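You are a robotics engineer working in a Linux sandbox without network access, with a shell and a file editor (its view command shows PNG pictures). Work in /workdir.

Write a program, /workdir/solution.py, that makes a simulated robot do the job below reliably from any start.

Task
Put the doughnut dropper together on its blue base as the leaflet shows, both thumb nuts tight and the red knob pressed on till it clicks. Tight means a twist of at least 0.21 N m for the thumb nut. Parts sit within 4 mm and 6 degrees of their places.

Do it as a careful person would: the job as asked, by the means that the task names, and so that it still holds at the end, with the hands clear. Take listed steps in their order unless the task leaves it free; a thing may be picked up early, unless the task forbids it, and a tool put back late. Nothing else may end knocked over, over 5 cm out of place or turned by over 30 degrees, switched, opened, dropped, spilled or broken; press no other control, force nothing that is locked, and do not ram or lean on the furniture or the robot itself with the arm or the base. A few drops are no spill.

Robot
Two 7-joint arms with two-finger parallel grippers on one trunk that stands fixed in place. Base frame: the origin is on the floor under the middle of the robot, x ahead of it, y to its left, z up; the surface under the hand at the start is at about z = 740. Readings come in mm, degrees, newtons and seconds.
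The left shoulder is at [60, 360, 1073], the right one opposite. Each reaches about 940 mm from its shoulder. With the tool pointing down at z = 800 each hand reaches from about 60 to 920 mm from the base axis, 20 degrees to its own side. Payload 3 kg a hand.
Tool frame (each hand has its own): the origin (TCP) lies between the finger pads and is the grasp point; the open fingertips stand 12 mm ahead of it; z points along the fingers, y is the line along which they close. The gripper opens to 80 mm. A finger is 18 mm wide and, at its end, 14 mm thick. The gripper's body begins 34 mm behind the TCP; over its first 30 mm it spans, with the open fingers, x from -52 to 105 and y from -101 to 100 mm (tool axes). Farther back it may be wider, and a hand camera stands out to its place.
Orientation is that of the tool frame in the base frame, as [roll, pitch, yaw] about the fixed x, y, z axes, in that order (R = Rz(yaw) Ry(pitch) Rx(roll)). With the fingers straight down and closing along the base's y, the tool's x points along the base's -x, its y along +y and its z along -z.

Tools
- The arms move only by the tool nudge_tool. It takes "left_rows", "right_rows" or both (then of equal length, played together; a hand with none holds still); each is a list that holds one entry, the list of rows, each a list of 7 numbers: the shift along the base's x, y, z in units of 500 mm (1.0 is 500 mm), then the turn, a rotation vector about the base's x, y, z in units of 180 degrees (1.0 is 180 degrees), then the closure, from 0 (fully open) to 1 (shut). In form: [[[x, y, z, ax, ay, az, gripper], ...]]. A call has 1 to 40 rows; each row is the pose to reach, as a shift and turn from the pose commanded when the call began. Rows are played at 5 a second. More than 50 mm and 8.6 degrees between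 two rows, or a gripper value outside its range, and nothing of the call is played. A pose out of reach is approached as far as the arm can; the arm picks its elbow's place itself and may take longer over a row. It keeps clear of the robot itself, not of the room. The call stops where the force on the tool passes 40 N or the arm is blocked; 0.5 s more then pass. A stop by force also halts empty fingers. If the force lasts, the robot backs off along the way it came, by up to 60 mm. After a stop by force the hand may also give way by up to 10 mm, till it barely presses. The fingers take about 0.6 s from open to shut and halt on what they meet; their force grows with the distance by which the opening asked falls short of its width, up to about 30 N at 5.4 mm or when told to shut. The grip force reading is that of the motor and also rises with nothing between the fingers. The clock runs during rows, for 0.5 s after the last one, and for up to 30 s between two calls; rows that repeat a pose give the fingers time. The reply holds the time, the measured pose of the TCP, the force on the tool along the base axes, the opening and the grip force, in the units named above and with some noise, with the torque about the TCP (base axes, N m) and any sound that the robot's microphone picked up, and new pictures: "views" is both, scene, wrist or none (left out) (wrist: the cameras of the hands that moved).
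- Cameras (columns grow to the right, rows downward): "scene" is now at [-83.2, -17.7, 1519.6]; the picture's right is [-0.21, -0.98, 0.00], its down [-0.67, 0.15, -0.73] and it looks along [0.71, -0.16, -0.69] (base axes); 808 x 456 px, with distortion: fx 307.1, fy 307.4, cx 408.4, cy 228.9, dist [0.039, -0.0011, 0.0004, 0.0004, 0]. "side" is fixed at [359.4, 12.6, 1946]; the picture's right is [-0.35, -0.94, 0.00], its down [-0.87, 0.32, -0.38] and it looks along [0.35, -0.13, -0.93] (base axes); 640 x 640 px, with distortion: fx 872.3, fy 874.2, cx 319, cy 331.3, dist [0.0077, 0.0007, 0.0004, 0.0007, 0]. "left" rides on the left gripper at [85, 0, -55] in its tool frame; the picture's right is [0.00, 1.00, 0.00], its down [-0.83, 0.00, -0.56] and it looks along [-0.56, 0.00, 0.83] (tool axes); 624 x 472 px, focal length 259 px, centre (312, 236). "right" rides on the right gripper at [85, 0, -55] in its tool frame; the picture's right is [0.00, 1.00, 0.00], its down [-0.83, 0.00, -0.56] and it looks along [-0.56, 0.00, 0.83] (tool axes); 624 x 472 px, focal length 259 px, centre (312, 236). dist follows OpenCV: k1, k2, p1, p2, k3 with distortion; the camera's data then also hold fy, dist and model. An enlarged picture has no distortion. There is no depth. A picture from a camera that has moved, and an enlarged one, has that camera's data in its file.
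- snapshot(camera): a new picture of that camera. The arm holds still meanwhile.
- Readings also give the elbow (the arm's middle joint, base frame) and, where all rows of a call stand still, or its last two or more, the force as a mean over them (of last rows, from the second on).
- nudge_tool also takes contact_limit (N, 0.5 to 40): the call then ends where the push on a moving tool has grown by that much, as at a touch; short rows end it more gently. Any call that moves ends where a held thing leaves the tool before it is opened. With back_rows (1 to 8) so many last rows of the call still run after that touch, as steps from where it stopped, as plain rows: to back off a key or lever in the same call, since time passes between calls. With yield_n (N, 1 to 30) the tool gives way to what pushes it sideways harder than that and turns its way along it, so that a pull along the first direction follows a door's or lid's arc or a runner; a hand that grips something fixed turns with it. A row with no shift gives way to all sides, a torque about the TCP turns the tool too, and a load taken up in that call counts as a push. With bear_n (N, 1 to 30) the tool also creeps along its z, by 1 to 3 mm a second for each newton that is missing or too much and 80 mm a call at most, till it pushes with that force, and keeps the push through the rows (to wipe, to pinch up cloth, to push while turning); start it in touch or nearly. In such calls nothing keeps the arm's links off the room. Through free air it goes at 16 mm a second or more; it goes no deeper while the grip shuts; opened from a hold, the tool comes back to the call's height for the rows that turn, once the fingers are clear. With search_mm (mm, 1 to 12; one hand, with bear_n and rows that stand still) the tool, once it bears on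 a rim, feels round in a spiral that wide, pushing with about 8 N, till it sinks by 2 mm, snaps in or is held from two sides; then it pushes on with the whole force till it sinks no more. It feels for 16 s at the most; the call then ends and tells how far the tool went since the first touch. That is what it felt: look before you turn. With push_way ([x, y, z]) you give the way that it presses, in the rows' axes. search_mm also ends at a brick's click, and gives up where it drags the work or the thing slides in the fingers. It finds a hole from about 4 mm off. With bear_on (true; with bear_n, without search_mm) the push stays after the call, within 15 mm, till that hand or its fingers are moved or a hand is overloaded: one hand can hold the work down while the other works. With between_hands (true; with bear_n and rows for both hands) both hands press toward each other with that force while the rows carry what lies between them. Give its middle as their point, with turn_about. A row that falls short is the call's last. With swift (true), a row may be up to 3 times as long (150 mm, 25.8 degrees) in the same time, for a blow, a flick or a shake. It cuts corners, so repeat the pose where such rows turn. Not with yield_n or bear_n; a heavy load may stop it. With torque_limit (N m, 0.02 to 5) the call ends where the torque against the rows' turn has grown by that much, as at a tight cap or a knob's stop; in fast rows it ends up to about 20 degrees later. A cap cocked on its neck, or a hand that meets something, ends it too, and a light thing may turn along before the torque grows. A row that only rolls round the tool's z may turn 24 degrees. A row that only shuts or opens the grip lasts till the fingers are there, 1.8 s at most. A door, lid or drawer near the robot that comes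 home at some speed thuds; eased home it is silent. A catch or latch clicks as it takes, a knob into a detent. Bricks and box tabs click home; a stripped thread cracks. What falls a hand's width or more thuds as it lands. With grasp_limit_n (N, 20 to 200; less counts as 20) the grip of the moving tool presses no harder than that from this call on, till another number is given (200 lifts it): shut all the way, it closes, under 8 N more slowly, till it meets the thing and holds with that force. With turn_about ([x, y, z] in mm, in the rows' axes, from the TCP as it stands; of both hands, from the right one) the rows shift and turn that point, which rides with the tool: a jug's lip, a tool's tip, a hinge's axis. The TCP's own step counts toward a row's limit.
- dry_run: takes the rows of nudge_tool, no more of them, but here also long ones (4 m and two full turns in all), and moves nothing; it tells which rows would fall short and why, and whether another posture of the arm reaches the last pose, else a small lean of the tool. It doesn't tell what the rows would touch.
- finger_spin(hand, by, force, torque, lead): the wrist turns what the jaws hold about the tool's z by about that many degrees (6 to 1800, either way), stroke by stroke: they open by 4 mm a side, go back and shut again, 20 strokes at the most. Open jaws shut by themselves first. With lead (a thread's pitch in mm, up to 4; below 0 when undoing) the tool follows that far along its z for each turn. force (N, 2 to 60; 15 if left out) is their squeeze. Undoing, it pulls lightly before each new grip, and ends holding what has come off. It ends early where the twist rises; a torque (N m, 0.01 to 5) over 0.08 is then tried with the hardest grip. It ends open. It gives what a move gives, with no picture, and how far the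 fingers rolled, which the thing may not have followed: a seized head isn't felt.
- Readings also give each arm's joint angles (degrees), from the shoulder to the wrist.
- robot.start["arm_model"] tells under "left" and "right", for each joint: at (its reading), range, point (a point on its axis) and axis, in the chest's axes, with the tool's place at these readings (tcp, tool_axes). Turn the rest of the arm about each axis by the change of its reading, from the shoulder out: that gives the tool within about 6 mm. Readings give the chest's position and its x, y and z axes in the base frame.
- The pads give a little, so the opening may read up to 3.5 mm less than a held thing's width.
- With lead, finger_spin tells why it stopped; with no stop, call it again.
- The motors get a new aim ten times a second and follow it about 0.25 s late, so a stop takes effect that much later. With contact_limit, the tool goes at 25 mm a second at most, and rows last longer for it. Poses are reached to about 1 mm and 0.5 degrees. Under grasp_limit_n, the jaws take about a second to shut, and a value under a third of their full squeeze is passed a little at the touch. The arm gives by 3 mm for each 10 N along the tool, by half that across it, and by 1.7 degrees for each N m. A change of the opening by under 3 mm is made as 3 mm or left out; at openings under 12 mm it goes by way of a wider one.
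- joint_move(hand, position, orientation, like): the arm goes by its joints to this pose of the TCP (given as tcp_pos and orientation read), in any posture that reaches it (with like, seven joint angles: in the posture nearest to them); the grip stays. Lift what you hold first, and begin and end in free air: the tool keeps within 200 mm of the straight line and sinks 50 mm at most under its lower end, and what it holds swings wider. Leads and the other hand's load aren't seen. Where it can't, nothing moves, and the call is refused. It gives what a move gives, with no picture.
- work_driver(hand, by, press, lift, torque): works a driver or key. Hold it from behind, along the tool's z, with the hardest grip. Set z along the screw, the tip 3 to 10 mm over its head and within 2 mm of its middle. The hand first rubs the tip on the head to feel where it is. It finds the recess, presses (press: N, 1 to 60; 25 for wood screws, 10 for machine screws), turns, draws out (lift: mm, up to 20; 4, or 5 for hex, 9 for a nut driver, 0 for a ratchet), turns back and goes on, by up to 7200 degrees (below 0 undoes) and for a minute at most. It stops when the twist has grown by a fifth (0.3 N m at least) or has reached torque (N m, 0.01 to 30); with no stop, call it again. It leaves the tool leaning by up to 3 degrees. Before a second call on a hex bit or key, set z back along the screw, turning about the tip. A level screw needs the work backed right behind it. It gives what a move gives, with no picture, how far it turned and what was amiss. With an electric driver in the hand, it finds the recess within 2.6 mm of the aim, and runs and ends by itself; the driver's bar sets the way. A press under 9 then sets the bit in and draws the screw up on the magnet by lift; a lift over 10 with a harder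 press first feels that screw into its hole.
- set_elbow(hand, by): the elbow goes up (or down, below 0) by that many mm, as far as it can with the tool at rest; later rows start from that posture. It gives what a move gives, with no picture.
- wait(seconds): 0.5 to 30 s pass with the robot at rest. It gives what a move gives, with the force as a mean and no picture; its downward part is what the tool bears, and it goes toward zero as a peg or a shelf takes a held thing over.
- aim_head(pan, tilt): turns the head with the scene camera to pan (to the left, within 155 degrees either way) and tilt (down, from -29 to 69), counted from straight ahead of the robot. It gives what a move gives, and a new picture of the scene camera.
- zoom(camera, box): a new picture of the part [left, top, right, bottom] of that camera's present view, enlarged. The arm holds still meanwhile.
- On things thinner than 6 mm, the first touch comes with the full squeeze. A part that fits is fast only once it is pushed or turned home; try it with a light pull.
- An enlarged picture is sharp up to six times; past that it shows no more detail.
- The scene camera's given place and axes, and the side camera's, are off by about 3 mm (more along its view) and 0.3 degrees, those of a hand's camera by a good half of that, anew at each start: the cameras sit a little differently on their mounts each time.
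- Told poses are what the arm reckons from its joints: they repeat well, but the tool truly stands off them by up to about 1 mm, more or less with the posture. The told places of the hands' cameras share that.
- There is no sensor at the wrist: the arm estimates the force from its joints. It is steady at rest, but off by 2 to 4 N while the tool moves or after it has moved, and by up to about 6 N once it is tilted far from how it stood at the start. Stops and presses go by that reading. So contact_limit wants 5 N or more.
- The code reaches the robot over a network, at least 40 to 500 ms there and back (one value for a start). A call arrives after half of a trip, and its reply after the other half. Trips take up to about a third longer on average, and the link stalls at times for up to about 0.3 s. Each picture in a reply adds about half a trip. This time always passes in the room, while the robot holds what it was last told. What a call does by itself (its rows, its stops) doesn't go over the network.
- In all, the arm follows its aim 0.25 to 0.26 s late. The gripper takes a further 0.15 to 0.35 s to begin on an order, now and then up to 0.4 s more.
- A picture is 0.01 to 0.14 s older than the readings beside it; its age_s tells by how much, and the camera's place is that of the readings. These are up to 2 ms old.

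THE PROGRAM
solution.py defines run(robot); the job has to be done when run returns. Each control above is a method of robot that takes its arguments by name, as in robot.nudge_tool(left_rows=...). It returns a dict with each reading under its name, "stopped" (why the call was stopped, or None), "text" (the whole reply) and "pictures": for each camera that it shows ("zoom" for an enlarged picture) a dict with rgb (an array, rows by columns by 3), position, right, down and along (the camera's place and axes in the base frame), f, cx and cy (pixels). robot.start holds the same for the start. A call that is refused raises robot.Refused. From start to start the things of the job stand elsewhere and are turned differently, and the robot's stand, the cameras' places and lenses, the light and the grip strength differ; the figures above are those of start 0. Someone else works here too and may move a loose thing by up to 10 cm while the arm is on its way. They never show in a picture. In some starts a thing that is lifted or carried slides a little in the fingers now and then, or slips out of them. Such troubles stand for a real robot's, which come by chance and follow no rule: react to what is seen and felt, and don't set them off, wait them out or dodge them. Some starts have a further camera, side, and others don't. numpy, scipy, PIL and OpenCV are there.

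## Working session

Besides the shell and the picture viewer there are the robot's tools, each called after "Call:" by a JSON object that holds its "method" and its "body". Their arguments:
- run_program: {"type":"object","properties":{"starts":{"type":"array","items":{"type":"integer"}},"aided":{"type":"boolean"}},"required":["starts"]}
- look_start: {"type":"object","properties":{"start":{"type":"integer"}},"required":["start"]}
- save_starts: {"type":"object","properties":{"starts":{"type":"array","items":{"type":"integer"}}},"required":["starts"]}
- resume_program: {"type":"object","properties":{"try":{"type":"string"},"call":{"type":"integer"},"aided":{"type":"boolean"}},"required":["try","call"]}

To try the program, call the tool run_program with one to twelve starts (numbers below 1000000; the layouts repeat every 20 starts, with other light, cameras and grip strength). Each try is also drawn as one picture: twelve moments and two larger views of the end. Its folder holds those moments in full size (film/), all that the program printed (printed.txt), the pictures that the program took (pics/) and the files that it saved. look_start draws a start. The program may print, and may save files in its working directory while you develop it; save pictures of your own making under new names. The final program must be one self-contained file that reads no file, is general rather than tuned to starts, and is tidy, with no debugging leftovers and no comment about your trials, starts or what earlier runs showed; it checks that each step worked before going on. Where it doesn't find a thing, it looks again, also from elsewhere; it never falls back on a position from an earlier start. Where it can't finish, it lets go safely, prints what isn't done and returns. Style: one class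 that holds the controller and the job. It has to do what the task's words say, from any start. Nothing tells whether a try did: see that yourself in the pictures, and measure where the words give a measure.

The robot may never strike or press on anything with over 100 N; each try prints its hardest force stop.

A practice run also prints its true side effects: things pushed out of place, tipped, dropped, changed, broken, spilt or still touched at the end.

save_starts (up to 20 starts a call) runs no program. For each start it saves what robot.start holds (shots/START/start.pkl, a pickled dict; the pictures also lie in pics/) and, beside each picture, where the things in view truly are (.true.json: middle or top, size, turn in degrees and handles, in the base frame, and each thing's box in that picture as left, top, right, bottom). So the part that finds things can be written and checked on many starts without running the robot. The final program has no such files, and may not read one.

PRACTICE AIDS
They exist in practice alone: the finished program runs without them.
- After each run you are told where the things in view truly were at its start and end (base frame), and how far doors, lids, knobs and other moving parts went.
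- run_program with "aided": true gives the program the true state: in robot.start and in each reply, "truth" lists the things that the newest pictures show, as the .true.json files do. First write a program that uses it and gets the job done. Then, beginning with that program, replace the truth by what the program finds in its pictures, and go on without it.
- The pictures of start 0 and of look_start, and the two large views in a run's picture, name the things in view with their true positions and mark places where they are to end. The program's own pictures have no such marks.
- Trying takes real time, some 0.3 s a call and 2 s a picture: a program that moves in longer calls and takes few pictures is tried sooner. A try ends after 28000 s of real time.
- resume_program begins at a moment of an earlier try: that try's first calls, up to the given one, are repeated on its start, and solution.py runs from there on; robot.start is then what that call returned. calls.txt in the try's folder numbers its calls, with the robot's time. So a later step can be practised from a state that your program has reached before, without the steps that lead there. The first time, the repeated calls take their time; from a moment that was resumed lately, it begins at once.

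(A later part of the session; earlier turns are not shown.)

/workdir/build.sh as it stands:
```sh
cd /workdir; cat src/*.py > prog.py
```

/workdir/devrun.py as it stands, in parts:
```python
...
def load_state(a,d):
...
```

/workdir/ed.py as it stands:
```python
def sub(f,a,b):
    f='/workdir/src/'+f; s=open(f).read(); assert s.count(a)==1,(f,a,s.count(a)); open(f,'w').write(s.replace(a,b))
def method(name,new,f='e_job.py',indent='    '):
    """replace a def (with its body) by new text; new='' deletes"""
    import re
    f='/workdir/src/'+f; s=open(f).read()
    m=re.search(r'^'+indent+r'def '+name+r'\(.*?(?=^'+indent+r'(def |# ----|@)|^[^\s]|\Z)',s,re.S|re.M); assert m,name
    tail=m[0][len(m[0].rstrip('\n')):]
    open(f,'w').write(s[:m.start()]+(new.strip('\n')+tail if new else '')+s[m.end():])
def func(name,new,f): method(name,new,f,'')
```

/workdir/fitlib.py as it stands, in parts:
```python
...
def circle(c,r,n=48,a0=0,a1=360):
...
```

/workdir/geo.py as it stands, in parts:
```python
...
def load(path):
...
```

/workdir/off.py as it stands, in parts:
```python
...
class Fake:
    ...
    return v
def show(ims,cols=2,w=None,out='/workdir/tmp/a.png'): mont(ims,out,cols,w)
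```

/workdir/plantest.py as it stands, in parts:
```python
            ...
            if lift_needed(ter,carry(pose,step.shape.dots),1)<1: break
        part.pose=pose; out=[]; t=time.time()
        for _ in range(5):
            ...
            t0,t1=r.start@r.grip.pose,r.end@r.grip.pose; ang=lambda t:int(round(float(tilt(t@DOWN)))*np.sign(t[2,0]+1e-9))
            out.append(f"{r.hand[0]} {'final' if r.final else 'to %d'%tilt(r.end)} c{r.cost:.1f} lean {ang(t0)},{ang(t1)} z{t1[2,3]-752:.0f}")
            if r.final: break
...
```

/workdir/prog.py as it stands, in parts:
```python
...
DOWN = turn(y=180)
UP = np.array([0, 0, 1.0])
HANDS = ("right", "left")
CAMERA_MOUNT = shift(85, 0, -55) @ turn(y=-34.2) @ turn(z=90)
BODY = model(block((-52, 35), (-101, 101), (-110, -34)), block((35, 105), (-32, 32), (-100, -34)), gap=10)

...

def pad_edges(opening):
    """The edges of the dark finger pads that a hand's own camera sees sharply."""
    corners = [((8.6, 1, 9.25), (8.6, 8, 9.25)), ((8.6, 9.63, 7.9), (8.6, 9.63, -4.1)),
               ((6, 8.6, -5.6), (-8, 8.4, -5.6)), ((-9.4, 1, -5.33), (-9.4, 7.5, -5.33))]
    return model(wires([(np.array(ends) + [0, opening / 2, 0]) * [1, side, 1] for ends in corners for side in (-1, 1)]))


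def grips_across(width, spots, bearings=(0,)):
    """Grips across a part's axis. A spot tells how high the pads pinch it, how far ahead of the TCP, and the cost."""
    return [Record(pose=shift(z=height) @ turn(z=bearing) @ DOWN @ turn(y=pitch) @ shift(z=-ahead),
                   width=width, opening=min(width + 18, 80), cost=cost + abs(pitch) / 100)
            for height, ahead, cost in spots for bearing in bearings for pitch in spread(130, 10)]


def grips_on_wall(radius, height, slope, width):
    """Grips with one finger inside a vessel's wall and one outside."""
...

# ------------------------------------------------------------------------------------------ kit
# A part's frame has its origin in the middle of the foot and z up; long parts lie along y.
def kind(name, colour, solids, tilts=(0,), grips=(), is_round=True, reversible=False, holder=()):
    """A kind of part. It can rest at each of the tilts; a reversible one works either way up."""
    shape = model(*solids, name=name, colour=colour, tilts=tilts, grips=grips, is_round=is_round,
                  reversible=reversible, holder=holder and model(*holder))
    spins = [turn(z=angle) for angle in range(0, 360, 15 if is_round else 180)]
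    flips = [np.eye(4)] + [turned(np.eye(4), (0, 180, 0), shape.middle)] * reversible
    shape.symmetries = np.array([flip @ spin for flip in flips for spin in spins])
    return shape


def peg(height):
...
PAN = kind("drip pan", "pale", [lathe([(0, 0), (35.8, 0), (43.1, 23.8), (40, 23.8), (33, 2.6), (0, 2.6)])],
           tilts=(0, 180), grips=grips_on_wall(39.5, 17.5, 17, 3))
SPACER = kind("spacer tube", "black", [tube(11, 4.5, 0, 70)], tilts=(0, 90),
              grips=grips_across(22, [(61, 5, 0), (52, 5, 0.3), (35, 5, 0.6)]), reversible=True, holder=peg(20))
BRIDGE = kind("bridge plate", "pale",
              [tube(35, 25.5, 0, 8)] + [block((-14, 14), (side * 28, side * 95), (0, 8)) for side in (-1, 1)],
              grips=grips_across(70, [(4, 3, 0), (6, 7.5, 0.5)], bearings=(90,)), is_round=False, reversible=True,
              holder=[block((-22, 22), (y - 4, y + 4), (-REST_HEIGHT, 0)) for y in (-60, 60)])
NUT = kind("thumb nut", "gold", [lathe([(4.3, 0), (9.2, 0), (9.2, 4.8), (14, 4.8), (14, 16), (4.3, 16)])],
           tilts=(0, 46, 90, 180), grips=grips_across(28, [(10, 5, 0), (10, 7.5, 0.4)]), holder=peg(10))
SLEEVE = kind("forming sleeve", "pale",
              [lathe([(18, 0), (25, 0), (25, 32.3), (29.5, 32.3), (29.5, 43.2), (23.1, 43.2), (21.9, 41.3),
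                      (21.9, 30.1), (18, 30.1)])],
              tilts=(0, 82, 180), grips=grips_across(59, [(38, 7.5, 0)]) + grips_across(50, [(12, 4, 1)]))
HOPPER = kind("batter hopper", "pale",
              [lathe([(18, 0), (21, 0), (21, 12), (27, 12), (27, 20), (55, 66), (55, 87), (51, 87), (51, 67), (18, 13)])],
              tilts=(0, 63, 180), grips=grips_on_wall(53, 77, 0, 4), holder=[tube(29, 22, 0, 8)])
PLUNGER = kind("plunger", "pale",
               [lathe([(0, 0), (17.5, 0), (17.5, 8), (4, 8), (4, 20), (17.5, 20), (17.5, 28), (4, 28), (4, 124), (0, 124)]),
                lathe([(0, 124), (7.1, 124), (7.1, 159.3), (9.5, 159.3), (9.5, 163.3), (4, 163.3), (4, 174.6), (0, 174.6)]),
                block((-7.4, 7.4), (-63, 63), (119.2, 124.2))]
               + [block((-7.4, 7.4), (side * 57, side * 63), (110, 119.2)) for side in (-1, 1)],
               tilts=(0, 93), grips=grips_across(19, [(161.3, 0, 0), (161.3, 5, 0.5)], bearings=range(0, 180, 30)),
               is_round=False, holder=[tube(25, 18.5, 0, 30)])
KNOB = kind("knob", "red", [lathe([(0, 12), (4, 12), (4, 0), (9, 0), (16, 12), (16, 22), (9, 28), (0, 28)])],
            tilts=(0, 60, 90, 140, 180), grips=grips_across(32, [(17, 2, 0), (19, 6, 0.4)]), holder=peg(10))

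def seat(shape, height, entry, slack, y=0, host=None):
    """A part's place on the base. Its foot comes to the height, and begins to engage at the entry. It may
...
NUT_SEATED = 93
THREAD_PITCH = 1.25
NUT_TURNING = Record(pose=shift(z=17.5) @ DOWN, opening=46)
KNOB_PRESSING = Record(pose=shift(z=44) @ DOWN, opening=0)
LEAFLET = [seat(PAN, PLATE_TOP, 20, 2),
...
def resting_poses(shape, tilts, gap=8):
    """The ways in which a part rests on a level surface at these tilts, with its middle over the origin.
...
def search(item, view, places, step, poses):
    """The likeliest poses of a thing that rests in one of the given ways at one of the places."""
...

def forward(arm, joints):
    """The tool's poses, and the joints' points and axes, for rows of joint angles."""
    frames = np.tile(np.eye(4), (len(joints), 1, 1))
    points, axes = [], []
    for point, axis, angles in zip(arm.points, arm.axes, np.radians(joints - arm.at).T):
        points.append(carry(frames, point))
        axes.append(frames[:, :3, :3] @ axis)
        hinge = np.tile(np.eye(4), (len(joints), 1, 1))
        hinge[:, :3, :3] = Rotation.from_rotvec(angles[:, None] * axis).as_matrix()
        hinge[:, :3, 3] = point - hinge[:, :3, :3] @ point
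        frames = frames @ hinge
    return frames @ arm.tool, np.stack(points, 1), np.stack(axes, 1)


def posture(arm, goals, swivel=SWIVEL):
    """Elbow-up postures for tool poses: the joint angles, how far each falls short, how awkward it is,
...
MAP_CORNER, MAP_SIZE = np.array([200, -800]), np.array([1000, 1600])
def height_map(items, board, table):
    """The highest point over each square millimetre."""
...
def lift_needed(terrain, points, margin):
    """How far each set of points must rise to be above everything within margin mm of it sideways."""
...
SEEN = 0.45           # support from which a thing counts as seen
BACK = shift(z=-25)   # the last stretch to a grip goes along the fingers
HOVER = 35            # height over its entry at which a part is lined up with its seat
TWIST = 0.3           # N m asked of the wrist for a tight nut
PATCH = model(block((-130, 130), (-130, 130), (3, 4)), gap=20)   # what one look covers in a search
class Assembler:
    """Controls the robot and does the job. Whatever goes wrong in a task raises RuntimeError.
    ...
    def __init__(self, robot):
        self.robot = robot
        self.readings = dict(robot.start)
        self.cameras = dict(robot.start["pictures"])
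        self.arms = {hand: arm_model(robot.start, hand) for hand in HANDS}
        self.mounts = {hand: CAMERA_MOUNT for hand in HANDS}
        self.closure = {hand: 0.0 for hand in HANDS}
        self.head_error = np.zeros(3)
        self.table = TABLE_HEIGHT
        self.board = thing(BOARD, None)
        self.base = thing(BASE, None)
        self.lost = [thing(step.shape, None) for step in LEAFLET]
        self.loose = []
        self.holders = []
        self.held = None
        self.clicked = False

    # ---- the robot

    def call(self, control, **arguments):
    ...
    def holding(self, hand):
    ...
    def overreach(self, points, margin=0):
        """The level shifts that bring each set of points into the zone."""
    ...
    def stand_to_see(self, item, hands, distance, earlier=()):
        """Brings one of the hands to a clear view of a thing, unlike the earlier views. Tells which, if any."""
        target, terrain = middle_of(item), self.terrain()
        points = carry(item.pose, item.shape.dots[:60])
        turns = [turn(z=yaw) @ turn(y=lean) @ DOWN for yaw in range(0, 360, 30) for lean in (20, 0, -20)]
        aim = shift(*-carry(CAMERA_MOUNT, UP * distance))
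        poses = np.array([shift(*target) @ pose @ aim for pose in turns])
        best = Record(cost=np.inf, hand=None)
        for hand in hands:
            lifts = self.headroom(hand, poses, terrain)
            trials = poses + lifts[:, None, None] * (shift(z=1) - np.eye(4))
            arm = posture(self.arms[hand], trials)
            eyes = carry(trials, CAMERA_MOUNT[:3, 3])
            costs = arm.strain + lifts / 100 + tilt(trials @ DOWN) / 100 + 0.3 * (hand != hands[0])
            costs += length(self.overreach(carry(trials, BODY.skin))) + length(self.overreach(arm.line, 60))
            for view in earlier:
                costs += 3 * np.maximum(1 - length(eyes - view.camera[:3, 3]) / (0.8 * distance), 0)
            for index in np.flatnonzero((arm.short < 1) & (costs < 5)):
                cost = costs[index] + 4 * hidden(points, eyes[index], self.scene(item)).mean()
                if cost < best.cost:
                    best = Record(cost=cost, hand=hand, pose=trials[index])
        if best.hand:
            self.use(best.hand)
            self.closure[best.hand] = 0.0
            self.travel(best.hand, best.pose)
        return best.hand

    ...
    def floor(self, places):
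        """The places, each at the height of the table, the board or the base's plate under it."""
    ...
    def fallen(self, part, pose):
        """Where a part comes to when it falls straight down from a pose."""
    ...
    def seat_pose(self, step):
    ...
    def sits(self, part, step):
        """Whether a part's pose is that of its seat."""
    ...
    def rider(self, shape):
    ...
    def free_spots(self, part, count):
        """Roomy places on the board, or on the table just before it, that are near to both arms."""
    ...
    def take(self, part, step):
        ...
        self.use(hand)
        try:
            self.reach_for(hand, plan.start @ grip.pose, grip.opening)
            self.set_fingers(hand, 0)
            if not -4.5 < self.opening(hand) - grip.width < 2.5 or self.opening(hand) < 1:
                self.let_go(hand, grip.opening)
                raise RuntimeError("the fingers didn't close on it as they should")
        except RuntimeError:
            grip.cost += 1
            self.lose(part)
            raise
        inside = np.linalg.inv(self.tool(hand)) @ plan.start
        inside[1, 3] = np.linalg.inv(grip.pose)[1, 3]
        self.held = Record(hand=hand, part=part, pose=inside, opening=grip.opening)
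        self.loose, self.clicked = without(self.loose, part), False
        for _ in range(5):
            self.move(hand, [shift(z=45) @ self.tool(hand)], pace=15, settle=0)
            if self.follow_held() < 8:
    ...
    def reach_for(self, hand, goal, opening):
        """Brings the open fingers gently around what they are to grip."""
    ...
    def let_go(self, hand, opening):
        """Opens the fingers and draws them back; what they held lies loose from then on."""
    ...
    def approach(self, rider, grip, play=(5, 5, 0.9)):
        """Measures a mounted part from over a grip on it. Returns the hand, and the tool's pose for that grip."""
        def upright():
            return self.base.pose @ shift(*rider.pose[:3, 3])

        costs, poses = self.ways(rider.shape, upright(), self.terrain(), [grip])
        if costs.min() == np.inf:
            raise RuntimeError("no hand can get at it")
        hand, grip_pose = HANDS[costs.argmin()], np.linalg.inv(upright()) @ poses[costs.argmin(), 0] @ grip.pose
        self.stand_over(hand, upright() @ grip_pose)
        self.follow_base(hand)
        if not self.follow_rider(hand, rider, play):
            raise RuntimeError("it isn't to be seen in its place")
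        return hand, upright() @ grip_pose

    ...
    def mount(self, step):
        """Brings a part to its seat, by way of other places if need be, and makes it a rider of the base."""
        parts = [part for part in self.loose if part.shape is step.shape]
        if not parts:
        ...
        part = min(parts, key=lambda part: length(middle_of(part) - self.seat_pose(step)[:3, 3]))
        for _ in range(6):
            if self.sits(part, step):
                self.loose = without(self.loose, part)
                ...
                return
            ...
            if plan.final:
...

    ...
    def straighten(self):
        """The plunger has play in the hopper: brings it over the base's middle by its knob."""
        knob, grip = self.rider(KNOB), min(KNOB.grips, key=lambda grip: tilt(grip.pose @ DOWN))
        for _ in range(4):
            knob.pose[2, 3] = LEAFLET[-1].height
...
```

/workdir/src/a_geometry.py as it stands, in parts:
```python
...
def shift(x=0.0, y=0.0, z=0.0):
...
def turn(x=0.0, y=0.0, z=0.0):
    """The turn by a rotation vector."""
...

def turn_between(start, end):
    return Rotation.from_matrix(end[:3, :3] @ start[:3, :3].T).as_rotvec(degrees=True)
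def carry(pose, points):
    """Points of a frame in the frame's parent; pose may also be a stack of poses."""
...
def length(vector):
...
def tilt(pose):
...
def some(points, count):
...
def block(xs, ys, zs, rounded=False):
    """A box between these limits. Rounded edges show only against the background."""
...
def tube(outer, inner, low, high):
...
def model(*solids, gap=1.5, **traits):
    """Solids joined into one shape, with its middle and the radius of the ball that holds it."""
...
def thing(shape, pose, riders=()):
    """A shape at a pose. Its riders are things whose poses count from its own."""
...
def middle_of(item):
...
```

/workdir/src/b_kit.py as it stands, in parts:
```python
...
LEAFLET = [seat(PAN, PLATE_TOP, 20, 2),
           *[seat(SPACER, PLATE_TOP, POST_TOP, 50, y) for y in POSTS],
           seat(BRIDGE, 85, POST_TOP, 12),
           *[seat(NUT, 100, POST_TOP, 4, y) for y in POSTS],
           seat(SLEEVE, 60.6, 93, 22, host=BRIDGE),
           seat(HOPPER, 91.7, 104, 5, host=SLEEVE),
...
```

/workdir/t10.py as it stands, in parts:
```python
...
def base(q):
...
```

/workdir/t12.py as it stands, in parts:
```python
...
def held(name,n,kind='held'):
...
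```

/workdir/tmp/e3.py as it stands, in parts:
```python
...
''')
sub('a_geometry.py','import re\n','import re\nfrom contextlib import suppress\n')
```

```bash
cd /workdir && cp -r src tmp/src_v20
python3 - <<'EOF'
from ed import *
s=open('src/b_kit.py').read()
a=s.index('BODY = model('); b=s.index('def pad_edges')
s=s[:a]+'''BODY = model(block((-22, 22), (-102, 102), (-60, -34)), block((-30, 30), (-104, 104), (-115, -60)),
             block((-52, -22), (-16, 16), (-82, -45)), block((30, 72), (-6, 6), (-98, -72)),
             block((72, 108), (-14, 14), (-85, -66)), block((78, 96), (-14, 14), (-66, -50)), gap=10)
BODY_CORNERS = model(*BODY.solids, gap=300).skin
BACK = shift(z=-25)   # the last stretch to a grip goes along the fingers


@cache
def fingers(opening):
    """The two fingers in the tool's frame."""
    steps = [(9, (0, 14.5), (-7, 12)), (10, (7, 20.5), (-15, -7)), (10.5, (11, 26.5), (-35, -15))]
    return model(*[block((-half, half), side * (opening / 2 + np.array(ys)), zs)
                   for half, ys, zs in steps for side in (-1, 1)], gap=5)


'''+s[b:]
a=s.index('def grips_across'); b=s.index('# ------------------------------------------------------------------------------------------ kit')
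s=s[:a]+'''def pinches(frames, width, aheads=(5, 8), cost=0.0, spare=14):
    """Grips that pinch the origin of one of the frames along its y, with the tool pitched any way about that line.

    The pinch lies by one of aheads in front of the TCP. Frames and aheads come in the order of preference."""
    return [Record(pose=frame @ DOWN @ turn(y=pitch) @ shift(z=-ahead), width=width, opening=min(width + spare, 80),
                   cost=cost + 0.2 * min(choice, 3) + 0.3 * depth + abs(pitch) / 200)
            for choice, frame in enumerate(frames) for depth, ahead in enumerate(aheads) for pitch in range(-170, 181, 10)]


def across(*heights, bearings=(0,), y=0):
    """Frames for pinching a part across its axis."""
    return [shift(0, y, height) @ turn(z=bearing) for height in heights for bearing in bearings]


def endwise(height, radius=0):
    """The frame for pinching a part by its two ends."""
    return [shift(radius, 0, height) @ turn(y=90) @ turn(z=90)]


def astride(radius, height, slope=0):
    """Frames for pinching a vessel's wall, with one finger inside."""
    return [shift(0, radius, height) @ turn(x=-slope) @ turn(z=bearing) for bearing in (0, 180)]


def suits(grip, skin):
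    """Whether the hand can slide into the grip and shut without meeting the part's skin elsewhere."""
    points = carry(np.linalg.inv(grip.pose), skin)
    passing = np.vstack([points + UP * back for back in (0, 12, 25)])
    tests = (BODY, points, 4), (fingers(grip.width + 3), points, 0), (fingers(grip.opening), passing, 1)
    return all(solid.depth(probes).max() < -margin for part, probes, margin in tests for solid in part.solids)


'''+s[b:]
s=s.replace('''    shape = model(*solids, name=name, colour=colour, tilts=tilts, grips=grips, is_round=is_round,
                  reversible=reversible, holder=holder and model(*holder))
''','''    shape = model(*solids, name=name, colour=colour, tilts=tilts, is_round=is_round, reversible=reversible,
                  holder=holder and model(*holder))
    skin = some(shape.skin, 2000)
    shape.grips = [grip for grip in grips if suits(grip, skin)]
''')
s=s.replace("grips=grips_on_wall(39.5, 17.5, 17, 3))","grips=pinches(astride(39.5, 17.5, 17), 3.5, (4, 8), spare=19))")
s=s.replace("grips=grips_across(22, [(61, 5, 0), (52, 5, 0.3), (35, 5, 0.6)]), reversible=True, holder=peg(20))",
 "grips=pinches(across(61, 48, 35), 22) + pinches(endwise(35), 70, (8,), cost=2), reversible=True, holder=peg(20))")
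s=s.replace("""              grips=grips_across(70, [(4, 3, 0), (6, 7.5, 0.5)], bearings=(90,)), is_round=False, reversible=True,
""","""              grips=pinches(across(4, 6, bearings=(90,)), 70, (3, 7.5))
              + pinches(across(4, 6, bearings=(90,), y=50) + across(6, bearings=(90,), y=-50), 28, (7.5,), cost=2),
              is_round=False, reversible=True,
""")
s=s.replace("tilts=(0, 46, 90, 180), grips=grips_across(28, [(10, 5, 0), (10, 7.5, 0.4)]), holder=peg(10))",
 "tilts=(0, 46, 90, 180), holder=peg(10),\n           grips=pinches(across(10, 13.5, 7), 28) + pinches(endwise(8), 16, (5,), cost=2))")
s=s.replace("tilts=(0, 82, 180), grips=grips_across(59, [(38, 7.5, 0)]) + grips_across(50, [(12, 4, 1)]))",
 "tilts=(0, 82, 180),\n              grips=pinches(across(38, 41, 35), 59, (7.5, 3)) + pinches(across(18, 6), 50, (5,), cost=1)\n              + pinches(endwise(21.6, 22), 43.2, (3,), cost=2))")
s=s.replace("tilts=(0, 63, 180), grips=grips_on_wall(53, 77, 0, 4), holder=[tube(29, 22, 0, 8)])",
 "tilts=(0, 63, 180), holder=[tube(29, 22, 0, 8)],\n              grips=pinches(astride(53, 77), 4, (4,), spare=20) + pinches(across(15), 54, (7,), cost=1)\n              + pinches(across(5), 42, (7,), cost=1))")
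s=s.replace("""               tilts=(0, 93), grips=grips_across(19, [(161.3, 0, 0), (161.3, 5, 0.5)], bearings=range(0, 180, 30)),
               is_round=False, holder=[tube(25, 18.5, 0, 30)])""",
"""               tilts=(0, 93), is_round=False, holder=[tube(25, 18.5, 0, 30)],
               grips=[grip for bearing in range(0, 180, 30) for grip in pinches(across(161.3, bearings=[bearing]), 19, (0, 8))]
               + pinches(across(143, 138), 14.2, cost=0.5) + pinches(across(70, 45, 100), 8, cost=1)
               + pinches(across(24), 35, cost=2))""")
s=s.replace("tilts=(0, 60, 90, 140, 180), grips=grips_across(32, [(17, 2, 0), (19, 6, 0.4)]), holder=peg(10))",
 "tilts=(0, 60, 90, 140, 180), holder=peg(10),\n            grips=pinches(across(17, 20, 14), 32, (2, 5, 8)) + pinches(endwise(14), 28, (5,), cost=2))")
s=s.replace("KNOB_PRESSING = Record(pose=shift(z=44) @ DOWN, opening=0)","KNOB_TAKING = Record(pose=shift(z=19) @ DOWN, opening=50)\nKNOB_PRESSING = Record(pose=shift(z=44) @ DOWN, opening=0)")
open('src/b_kit.py','w').write(s)

sub('e_job.py','BACK = shift(z=-25)   # the last stretch to a grip goes along the fingers\n','')
func('forward','''
def forward(arm, joints):
    """The tool's poses, and the joints' points and axes, for rows of joint angles."""
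    frames = np.tile(np.eye(4), (len(joints), 1, 1))
    points, axes = [], []
    for point, axis, angles in zip(arm.points, arm.axes, np.radians(joints - arm.at).T[..., None, None]):
        points.append(carry(frames, point))
        axes.append(frames[:, :3, :3] @ axis)
        hinge = np.zeros((4, 4))
        hinge[:3] = np.cross(axis, np.vstack([np.eye(3), -point])).T
        frames = frames @ (np.eye(4) + np.sin(angles) * hinge + (1 - np.cos(angles)) * (hinge @ hinge))
    return frames @ arm.tool, np.stack(points, 1), np.stack(axes, 1)
''','d_arm.py')

method('ways','''
    def ways(self, shape, pose, terrain, grips, rise=45, slack=0):
        """For each hand (rows) and grip, the least awkward way of holding a part at a pose, with room to rise from there.

        The part may be turned by its symmetries, and held up to slack mm higher. Gives costs, lifts and the part's poses."""
        size = len(HANDS), len(grips)
        best = Record(costs=np.full(size, np.inf), lifts=np.zeros(size), poses=np.zeros((*size, 4, 4)))
        level = pose[:3, :3].T @ UP
        if shape.is_round and abs(level[2]) < 0.999:
            pose = pose @ turn(z=np.degrees(np.arctan2(level[1], level[0])))
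        parts = pose @ shape.symmetries
        tools = parts @ np.array([grip.pose for grip in grips])[:, None]
        which, spin = np.nonzero((tilt(tools @ DOWN) < 76) & (lift_needed(terrain, carry(tools, BODY_CORNERS), 0) < slack))
        if not len(which):
            return best
        tools, tips = tools[which, spin], np.array([fingers(grip.opening).skin for grip in grips])[which]
        body, tips = (np.stack([carry(tools, points), carry(tools @ BACK, points)]) for points in (BODY.skin, tips))
        roomy, tight, bare = (np.maximum(lift_needed(terrain, body, wide) + wide - 2, lift_needed(terrain, tips, narrow) + 0.5).max(0)
                              for wide, narrow in ((12, 6), (5, 2), (3, 0)))
        lifts = np.where(tight < slack, np.maximum(tight, 0), 0)
        own = height_map([thing(shape, pose)], None, 0)
        free = (bare <= lifts) & (lift_needed(own, body[1], 2) < 0) & (lift_needed(own, tips[1], 2) < 0)
        free &= (self.overreach(body) == 0).all((0, 2))
        costs = (tilt(tools @ DOWN) / 30) ** 2 + 0.7 * (roomy > lifts) + 4 * (tight > lifts) + (lifts > 0) * (1.5 + lifts / 12)
        for failed in self.failed_grips:
            costs += 4 * (length((tools - failed)[:, :3, 3]) < 20) * (tilt(np.linalg.inv(failed) @ tools) < 18) * (tools[:, :3, 0] @ failed[:3, 0] > 0.9)
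        tools, which, spin, lifts, costs = (values[free] for values in (tools, which, spin, lifts, costs))
        for row, hand in enumerate(HANDS if free.any() else ()):
            low, high = (posture(self.arms[hand], raised(tools, heights)) for heights in (lifts, np.maximum(lifts, rise)))
            totals = costs + np.maximum(low.strain, high.strain)
            totals[(np.maximum(low.short, high.short) > 1) | (lift_needed(terrain, low.line, 55) > -55)
                   | (length(self.overreach(low.line, 55)) > 0)] = np.inf
            for k in np.argsort(-totals):
                best.costs[row, which[k]], best.lifts[row, which[k]] = totals[k], lifts[k]
                best.poses[row, which[k]] = raised(parts[spin[k]], lifts[k])
        return best
''')
sub('a_geometry.py','def turn_between(','''def raised(poses, heights):
    return poses + np.multiply.outer(heights, shift(z=1) - np.eye(4))


def turn_between(''')
sub('e_job.py','trials = poses + lifts[:, None, None] * (shift(z=1) - np.eye(4))','trials = raised(poses, lifts)')
method('plan','''
    def ways_into(self, step, terrain, grips):
        return self.ways(step.shape, self.seat_pose(step), terrain, grips, step.entry - step.height + HOVER, step.slack)

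    def stages(self, part, step):
        """Ways for a part to rest on free spots, the best first, each with the cost of going on from there to its seat."""
        shape, terrain = part.shape, self.terrain(part)
        rests = resting_poses(shape, [angle for angle in shape.tilts if angle < 180 or not step], 0.8 * max(shape.radius, 30))
        poses = [shift(*spot) @ rest for spot in self.free_spots(part, 3) for rest in rests]
        values = np.array([tilt(pose) / 30 for pose in poses])
        if step and poses:
            ways = [self.ways(shape, pose, terrain, shape.grips, slack=LET_FALL) for pose in poses]
            puts = np.array([way.costs for way in ways])
            takes = np.where([way.lifts > 0 for way in ways], np.inf, puts + [grip.cost for grip in shape.grips])
            onward = SEAT_WEIGHT * self.ways_into(step, terrain, shape.grips).costs
            for _ in range(3):
                values = (takes + onward).min((1, 2)) + STAGE_COST
                onward = np.minimum(onward, (puts + values[:, None, None]).min(0))
        return [(values[k], poses[k]) for k in np.argsort(values)]

    def plan(self, part, step):
        """Chooses the hand and the grip that bring a part to its seat, or else to a better place to take it from.

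        A part that is held keeps its hand and grip. Without a step it is only to be put down."""
        shape, terrain = part.shape, self.terrain(part)
        if self.held:
            grips = [Record(pose=np.linalg.inv(self.held.pose), opening=self.held.opening)]
            takes = np.array([[0 if self.holding(hand) else np.inf] for hand in HANDS])
            starts = np.tile(part.pose, (len(HANDS), 1, 1, 1))
        else:
            ways = self.ways(shape, part.pose, terrain, shape.grips)
            usable = np.flatnonzero(ways.costs.min(0) < np.inf)
            if not len(usable):
                raise RuntimeError("no hand can get at it")
            grips, starts = [shape.grips[k] for k in usable], ways.poses[:, usable]
            takes = ways.costs[:, usable] + [grip.cost for grip in grips]

        def choice(ways, weight, value, final):
            totals = takes + weight * ways.costs + value
            index = np.unravel_index(totals.argmin(), totals.shape)
            return Record(cost=totals[index], hand=HANDS[index[0]], grip=grips[index[1]],
                          start=starts[index], end=ways.poses[index], final=final)

        best = choice(self.ways_into(step, terrain, grips), SEAT_WEIGHT, 0, True) if step else Record(cost=np.inf)
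        if best.cost > takes.min() + 2 * STAGE_COST:
            key = id(part), id(step)
            self.routes[key] = self.routes.get(key) or self.stages(part, step)
            for value, pose in self.routes[key]:
                if takes.min() + value < best.cost:
                    option = choice(self.ways(shape, pose, terrain, grips, slack=LET_FALL), 1, value, False)
                    best = min(best, option, key=lambda entry: entry.cost)
        if best.cost == np.inf:
            raise RuntimeError("no hand can bring it on from where it is")
        return best
''')
sub('e_job.py','TWIST = 0.3 ','''LET_FALL = 20         # greatest height from which a part is let go over a free spot
STAGE_COST = 3        # how awkward it is to put a part down on the way; a tool that leans by 30 degrees counts 1
SEAT_WEIGHT = 1.5     # awkwardness counts so much more at a part's seat
TWIST = 0.3 ''')
sub('e_job.py','        self.held = None\n        self.clicked = False\n','        self.held = None\n        self.failed_grips = []\n        self.routes = {}\n        self.clicked = False\n')
sub('e_job.py','            grip.cost += 1\n','            self.failed_grips.append(plan.start @ grip.pose)\n')
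sub('e_job.py','''        costs, poses = self.ways(rider.shape, upright(), self.terrain(), [grip])
        if costs.min() == np.inf:
            raise RuntimeError("no hand can get at it")
        hand, grip_pose = HANDS[costs.argmin()], np.linalg.inv(upright()) @ poses[costs.argmin(), 0] @ grip.pose
''','''        ways = self.ways(rider.shape, upright(), self.terrain(), [grip])
        if ways.costs.min() == np.inf:
            raise RuntimeError("no hand can get at it")
        row = ways.costs.argmin()
        hand, grip_pose = HANDS[row], np.linalg.inv(upright()) @ ways.poses[row, 0] @ grip.pose
''')
sub('e_job.py',"        knob, grip = self.rider(KNOB), min(KNOB.grips, key=lambda grip: tilt(grip.pose @ DOWN))\n","        knob, grip = self.rider(KNOB), KNOB_TAKING\n")
method('tighten','''
    def spin(self, hand, **arguments):
        """Turns a nut on. Tells how far the fingers rolled, and whether the twist rose to what was asked."""
        reply = self.call("finger_spin", hand=hand, lead=THREAD_PITCH, **arguments)
        return abs(float(re.search(r"rolled: *(-?[\\d.]+)", reply["text"])[1])), "rose to the torque" in str(reply["stopped"])

    def tighten(self, step):
        """Runs the last nut down onto the bridge, then turns on with the hardest grip till it has resisted three times."""
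        nut, resisted = self.base.riders[-1], 0
        for _ in range(6):
            nut.pose = shift(0, step.y, nut.pose[2, 3])
            hand, goal = self.approach(nut, NUT_TURNING, (0.9, 0.9, 4))
            self.reach_for(hand, goal, NUT_TURNING.opening)
            to_go = 360 * (nut.pose[2, 3] - NUT_SEATED) / THREAD_PITCH
            if to_go > 270:
                nut.pose[2, 3] -= THREAD_PITCH * self.spin(hand, by=min(to_go, 1800), torque=TWISTS[-1])[0] / 360
            for twist in TWISTS if to_go <= 270 else ():
                if resisted < 3:
                    resisted += self.spin(hand, by=150, force=60, torque=twist)[1]
            self.let_go(hand, NUT_TURNING.opening)
            if resisted == 3:
                return
        raise RuntimeError("it doesn't get tight")
''')
sub('e_job.py','TWIST = 0.3           # N m asked of the wrist for a tight nut','TWISTS = [0.3] * 5 + [0.27] * 2 + [0.25] * 2   # N m asked of the wrist in turn; near 0.3 the pads begin to slip')
sub('e_job.py','''        for _ in range(6):
            if self.sits(part, step):''','''        self.routes.clear()
        for _ in range(6):
            if self.sits(part, step):''')
EOF
bash build.sh && python3 -c "
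import time; t=time.time()
from prog import *
print(time.time()-t, len(BODY.skin), len(fingers(30).skin))
for s in (PAN,SPACER,BRIDGE,NUT,SLEEVE,HOPPER,PLUNGER,KNOB):
    from collections import Counter
    print(s.name,len(s.grips),Counter(g.width for g in s.grips), min(g.cost for g in s.grips))
"
```

```text
5.547262907028198 1180 500
drip pan 28 Counter({3.5: 28}) 0.0
spacer tube 198 Counter({22: 162, 70: 36}) 0.0
bridge plate 104 Counter({70: 55, 28: 49}) 0.0
thumb nut 252 Counter({28: 216, 16: 36}) 0.0
forming sleeve 199 Counter({59: 133, 50: 47, 43.2: 19}) 0.0
batter hopper 31 Counter({4: 18, 54: 9, 42: 4}) 0.0
plunger 434 Counter({19: 236, 14.2: 80, 8: 70, 35: 48}) 0.0
knob 360 Counter({32: 324, 28: 36}) 0.0
```

```bash
cd /workdir && python3 - <<'EOF'
from ed import *
sub('b_kit.py','def pinches(frames, width, aheads=(5, 8), cost=0.0, spare=14):','def pinches(frames, width, aheads=(5, 8), cost=0.0, spare=14, pitches=range(-170, 181, 10)):')
sub('b_kit.py','for pitch in range(-170, 181, 10)]','for pitch in pitches]')
sub('b_kit.py','with the tool pitched any way about that line','with the tool pitched about that line')
func('endwise','''
def end_pinches(height, radius=0):
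    """Grips on a round part by its two ends, at that distance from its axis."""
    frames = [shift(radius, 0, height / 2) @ turn(y=90) @ turn(z=bearing) for bearing in (90, 270)]
    return pinches(frames, height, (4, 8), cost=2, pitches=[0])
''','b_kit.py')
sub('b_kit.py','pinches(endwise(35), 70, (8,), cost=2)','end_pinches(70)')
sub('b_kit.py','pinches(endwise(8), 16, (5,), cost=2)','end_pinches(16)')
sub('b_kit.py','pinches(endwise(21.6, 22), 43.2, (3,), cost=2)','end_pinches(43.2, 22)')
sub('b_kit.py','pinches(endwise(14), 28, (5,), cost=2)','end_pinches(28)')
s=open('plantest.py').read()
s=s.replace("part.pose=pose; out=[]; t=time.time()","part.pose=pose; out=[]; t=time.time(); a.routes={}; a.failed_grips=[]")
s=s.replace("""c{r.cost:.1f} lean {ang(t0)},{ang(t1)} z{t1[2,3]-752:.0f}")""","""c{r.cost:.1f} w{r.grip.width} lean {ang(t0)},{ang(t1)} z{t1[2,3]-752:.0f}"+('' if r.final else f" up{(r.end-a.fallen(part,r.end))[2,3]:.0f}"))""")
open('plantest.py','w').write(s)
EOF
bash build.sh; cat > nomtest.py <<'EOF'
"""offline: nominal plans"""
import sys,glob
from off import *
for run in sys.argv[1:]:
    seen=set()
    for f in sorted(glob.glob(f'runs/{run}/dbg/state*.st')):
        d=pickle.load(open(f,'rb')); k=len(d['base'][2])
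        if k in seen or k>9 or not d['holders']: continue
        seen.add(k); d.pop('n'); d.pop('task',0); a=Assembler(Fake()); load_state(a,d); a.routes={}; a.failed_grips=[]
        step=LEAFLET[k]; parts=[p for p in a.loose if p.shape is step.shape]
        if not parts: continue
        part=min(parts, key=lambda part: length(middle_of(part) - a.seat_pose(step)[:3, 3])); t=time.time()
        r=a.plan(part,step); t0,t1=r.start@r.grip.pose,r.end@r.grip.pose
        ang=lambda t:(round(float(np.degrees(np.arctan2(t[1,1],t[0,1])))-90),round(float(tilt(t@DOWN))))
        print(run,step.shape.name,r.hand,'final' if r.final else 'STAGE',f'c{r.cost:.1f} w{r.grip.width}',np.round(r.grip.pose[:3,3],1),ang(t0),ang(t1),f'up{(r.end-a.seat_pose(step))[2,3]:.0f} {time.time()-t:.0f}s',flush=True)
EOF
(python3 nomtest.py 019_start9 018_start2 > tmp/n1.txt 2>&1 &) ; timeout 550 python3 plantest.py 1 "[(1,90),(4,180),(4,90),(4,46),(3,0)]" 3; cat tmp/n1.txt
```

```text
spacer tube 90 [ 16 155] hd -88 ['no hand can get at it'] 1s
spacer tube 90 [-16 198] hd 14 ['l final c8.7 w22 lean 50,-40 z70'] 36s
spacer tube 90 [-26 140] hd -49 ['no hand can get at it'] 0s
thumb nut 180 [-89 174] hd -129 ['l to 89 c18.8 w28 lean -30,60 z15 up8', 'l final c6.4 w28 lean 40,-50 z113'] 53s
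thumb nut 180 [-58 233] hd 152 ['r to 89 c19.5 w28 lean -30,60 z14 up8', 'l to 45 c6.4 w28 lean 20,-24 z7 up0', 'r final c1.7 w28 lean -26,20 z115'] 48s
thumb nut 180 [-27 177] hd 135 ['r to 89 c19.0 w28 lean -30,60 z14 up8', 'l to 45 c6.4 w28 lean 20,-24 z7 up0', 'r final c1.7 w28 lean -26,20 z115'] 46s
thumb nut 90 [-22 123] hd 94 ['l to 45 c11.5 w28 lean -20,24 z12 up0', 'r final c1.7 w28 lean 26,-20 z115'] 46s
thumb nut 90 [-71  96] hd -68 ['r to 89 c12.1 w28 lean 18,10 z11 up0', 'l to 45 c6.4 w28 lean 20,-24 z7 up0', 'r final c1.7 w28 lean -26,20 z115'] 60s
thumb nut 90 [-71 -11] hd 92 ['l to 89 c13.4 w16 lean -30,0 z11 up0', 'l to 45 c6.4 w28 lean 20,-24 z7 up0', 'r final c1.7 w28 lean -26,20 z115'] 51s
thumb nut 46 [-54  21] hd -148 ['l to 0 c10.1 w28 lean -38,10 z10 up0', 'r final c0.0 w28 lean 0,0 z116'] 49s
thumb nut 46 [-137  190] hd 39 ['l final c2.2 w28 lean 27,-20 z121'] 3s
thumb nut 46 [-38 145] hd 144 ['r final c3.0 w28 lean 36,-10 z122'] 1s
bridge plate 0 [ -60 -311] hd 0 ['r final c2.8 w28 lean 0,0 z99'] 0s
bridge plate 0 [ -86 -247] hd 0 ['r final c2.9 w28 lean 10,10 z99'] 0s
bridge plate 0 [ -77 -152] hd 0 ['r final c2.9 w28 lean 0,0 z99'] 0s
019_start9 drip pan right final c1.2 w3.5 [-0.  40.7 21.3] (-270, 17) (56, 17) up0 2s
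019_start9 spacer tube right final c1.2 w22 [-0.  0. 66.] (45, 0) (27, 0) up0 4s
019_start9 spacer tube left final c1.6 w22 [-0.9  0.  65.9] (15, 10) (-48, 10) up0 3s
019_start9 bridge plate right final c0.4 w70 [-0. -0.  7.] (87, 0) (86, 0) up0 1s
019_start9 thumb nut right final c0.1 w28 [-0.  0. 15.] (-270, 0) (27, 0) up0 3s
019_start9 thumb nut right final c0.0 w28 [-0.  0. 15.] (45, 0) (42, 0) up0 2s
019_start9 forming sleeve right final c0.1 w59 [-0.   0.  45.5] (60, 0) (42, 0) up0 3s
019_start9 batter hopper left final c0.6 w4 [-0.7 53.  80.9] (-15, 10) (12, 10) up0 2s
019_start9 plunger right final c0.2 w19 [  0.    0.  161.3] (-64, 0) (27, 0) up0 1s
019_start9 knob right final c0.0 w32 [-0.  0. 19.] (15, 0) (42, 0) up0 4s
018_start2 drip pan right final c1.6 w3.5 [ 0.7 40.7 21.3] (75, 20) (73, 20) up0 2s
018_start2 spacer tube right final c1.1 w22 [-0.  0. 66.] (45, 0) (28, 0) up0 4s
018_start2 spacer tube right final c1.5 w22 [-0.9  0.  65.9] (30, 10) (58, 10) up0 3s
018_start2 bridge plate right final c0.4 w70 [-0. -0.  7.] (88, 0) (88, 0) up0 1s
018_start2 thumb nut right final c0.1 w28 [-0.  0. 15.] (0, 0) (28, 0) up0 3s
018_start2 thumb nut right final c0.0 w28 [-0.  0. 15.] (45, 0) (27, 0) up0 2s
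018_start2 forming sleeve right final c0.1 w59 [-0.   0.  45.5] (-30, 0) (28, 0) up0 3s
018_start2 batter hopper right final c1.4 w4 [-0.7 53.  80.9] (75, 10) (28, 10) up0 2s
018_start2 plunger right final c0.1 w19 [  0.    0.  161.3] (-60, 0) (28, 0) up0 1s
018_start2 knob right final c0.0 w32 [-0.  0. 19.] (15, 0) (27, 0) up0 6s
```

```bash
cd /workdir && cat > reachtest.py <<'EOF'
"""offline: where can lying parts be gripped at all? (with / without the other loose parts)"""
import sys,glob
from off import *
def state(run,k):
    for f in sorted(glob.glob(f'runs/{run}/dbg/state*.st')):
        d=pickle.load(open(f,'rb'))
        if len(d['base'][2])==k and d['holders']: d.pop('n'); d.pop('task',0); a=Assembler(Fake()); load_state(a,d); return a
rng=np.random.default_rng(int(sys.argv[1])); ims=[]
for k,angle in eval(sys.argv[2]):
    step=LEAFLET[k]; a=state('019_start9',k)
    part=min((p for p in a.loose if p.shape is step.shape),key=lambda part: length(middle_of(part) - a.seat_pose(step)[:3, 3])); ter=a.terrain(part)
    bare=height_map([a.base,*a.holders],a.board,a.table); res=[]
    im=cv2.cvtColor(np.clip((ter[0]-735)*3+40,0,255).astype(np.uint8),cv2.COLOR_GRAY2BGR)
    for trial in range(int(sys.argv[3])):
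        while True:
            u=rng.uniform(); p=middle_of(part)*u+a.seat_pose(step)[:3,3]*(1-u)+rng.normal(0,40,3)
            pose=shift(*a.floor(p[None])[0])@turn(z=rng.uniform(0,360))@resting_poses(step.shape,[angle],1000)[0]
            if lift_needed(ter,carry(pose,step.shape.dots),1)<1: break
        c=a.ways(step.shape,pose,ter,step.shape.grips).costs.min()
        r=0 if c<np.inf else 1 if a.ways(step.shape,pose,bare,step.shape.grips).costs.min()<np.inf else 2
        res.append(r); e=carry(pose,[[0,0,0],[0,0,step.shape.skin[:,2].max()]])[:,:2]-MAP_CORNER
        col=[(0,200,0),(0,200,255),(0,0,255)][r]; cv2.line(im,tuple(e[0,::-1].astype(int).tolist()),tuple(e[1,::-1].astype(int).tolist()),col,2); cv2.circle(im,tuple(e[1,::-1].astype(int).tolist()),3,col,-1)
    print(step.shape.name,k,angle,np.bincount(res,minlength=3),flush=True)
    im=np.ascontiguousarray(im[400:780,250:1100][::-1,::-1]); cv2.putText(im,f'{step.shape.name} {angle}',(5,15),0,.5,(255,255,0)); ims.append(im)
show(ims,2,out=sys.argv[4] if len(sys.argv)>4 else 'tmp/a.png')
EOF
(python3 reachtest.py 1 "[(1,90),(2,90),(4,90),(5,180)]" 70 tmp/b.png > tmp/n1.txt 2>&1 &) ; timeout 570 python3 reachtest.py 2 "[(6,82),(7,63),(8,93),(9,90),(3,0),(0,0)]" 40; cat tmp/n1.txt
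```

```text
forming sleeve 6 82 [40  0  0]
batter hopper 7 63 [21  0 19]
plunger 8 93 [38  0  2]
knob 9 90 [35  0  5]
bridge plate 3 0 [32  5  3]
drip pan 0 0 [40  0  0]
spacer tube 1 90 [53 11  6]
```

```bash
cd /workdir && sleep 45; cat tmp/n1.txt; python3 -c "
import cv2,numpy as np
a=cv2.imread('tmp/a.png'); b=cv2.imread('tmp/b.png'); cv2.imwrite('tmp/a.png',np.vstack([b,a]))"
```

```text
spacer tube 1 90 [53 11  6]
spacer tube 2 90 [37 19 14]
thumb nut 4 90 [58  3  9]Traceback (most recent call last):
  File "<string>", line 3, in <module>
    a=cv2.imread('tmp/a.png'); b=cv2.imread('tmp/b.png'); cv2.imwrite('tmp/a.png',np.vstack([b,a]))
                                                                                  ~~~~~~~~~^^^^^^^
    return _nx.concatenate(arrs, 0, dtype=dtype, casting=casting)
           ~~~~~~~~~~~~~~~^^^^^^^^^^^^^^^^^^^^^^^^^^^^^^^^^^^^^^^
ValueError: all the input array dimensions except for the concatenation axis must match exactly, but along dimension 1, the array at index 0 has size 1560 and the array at index 1 has size 1700
```

View /workdir/tmp/a.png

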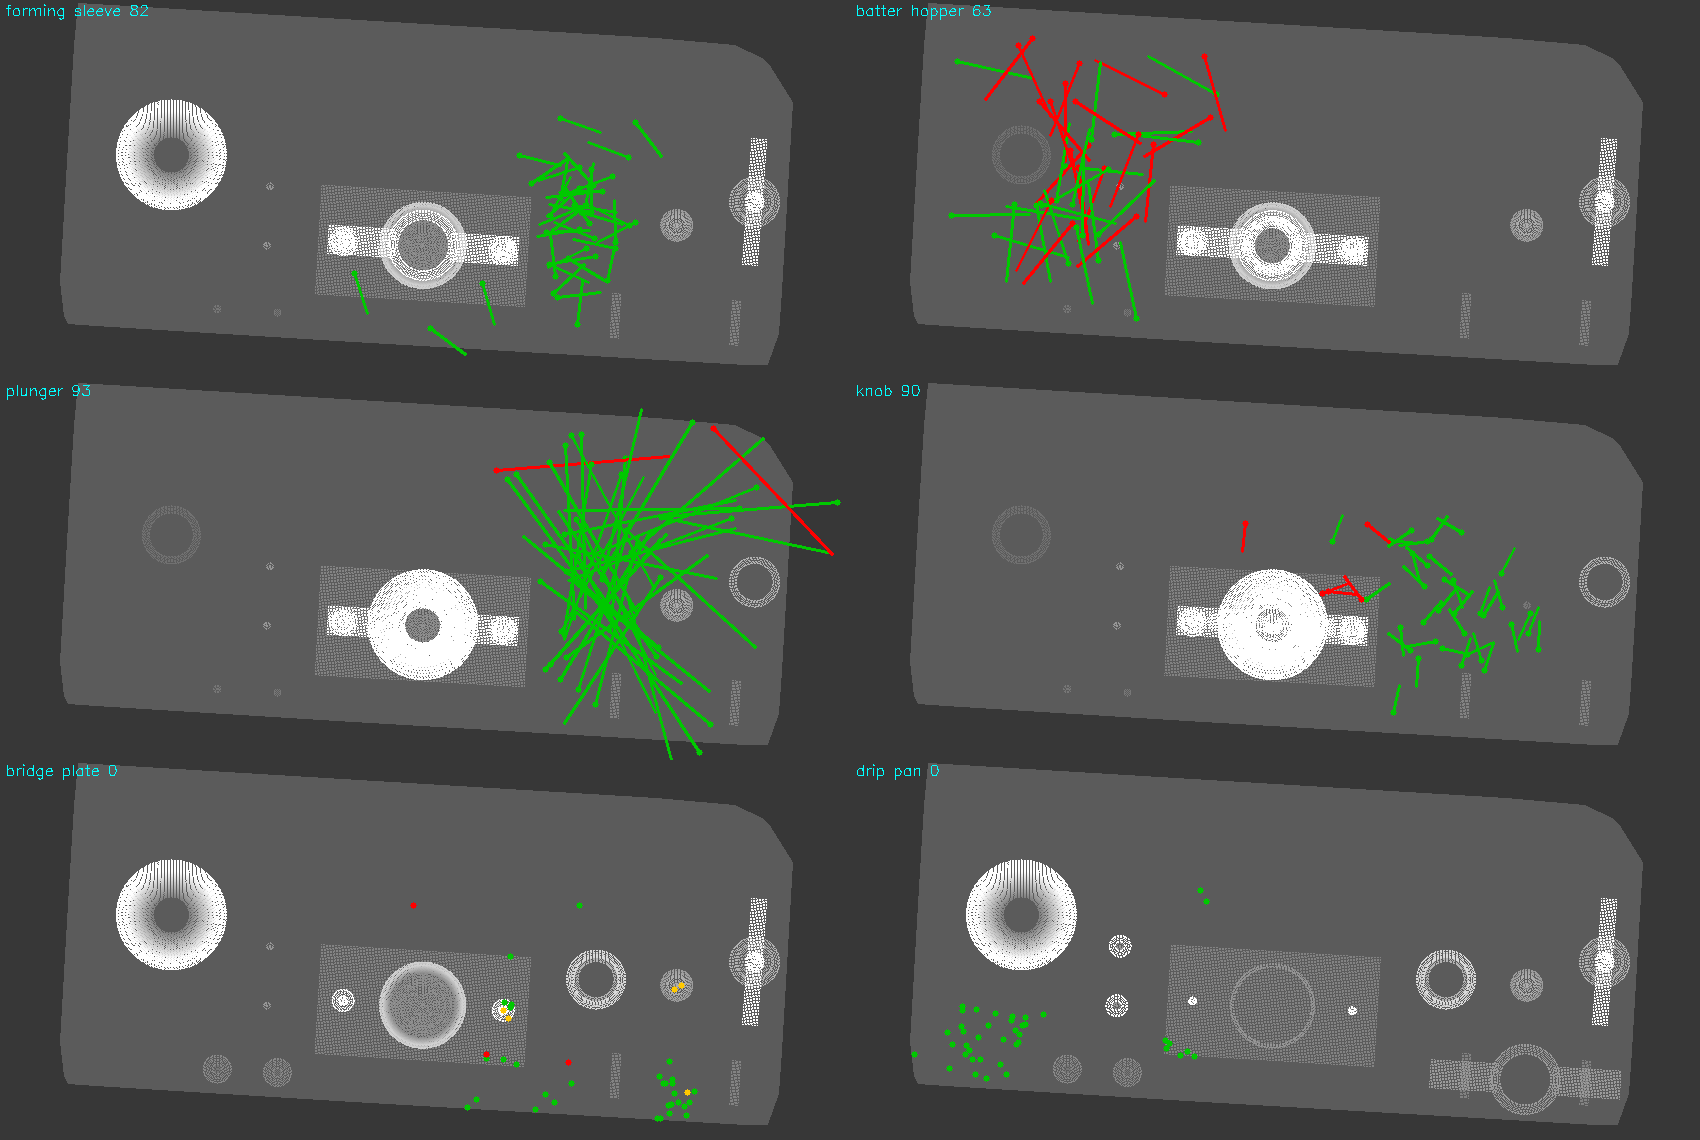

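```bash
cd /workdir && sleep 20; cat tmp/n1.txt
```

```text
spacer tube 1 90 [53 11  6]
spacer tube 2 90 [37 19 14]
thumb nut 4 90 [58  3  9]
thumb nut 5 180 [63  6  1]
```

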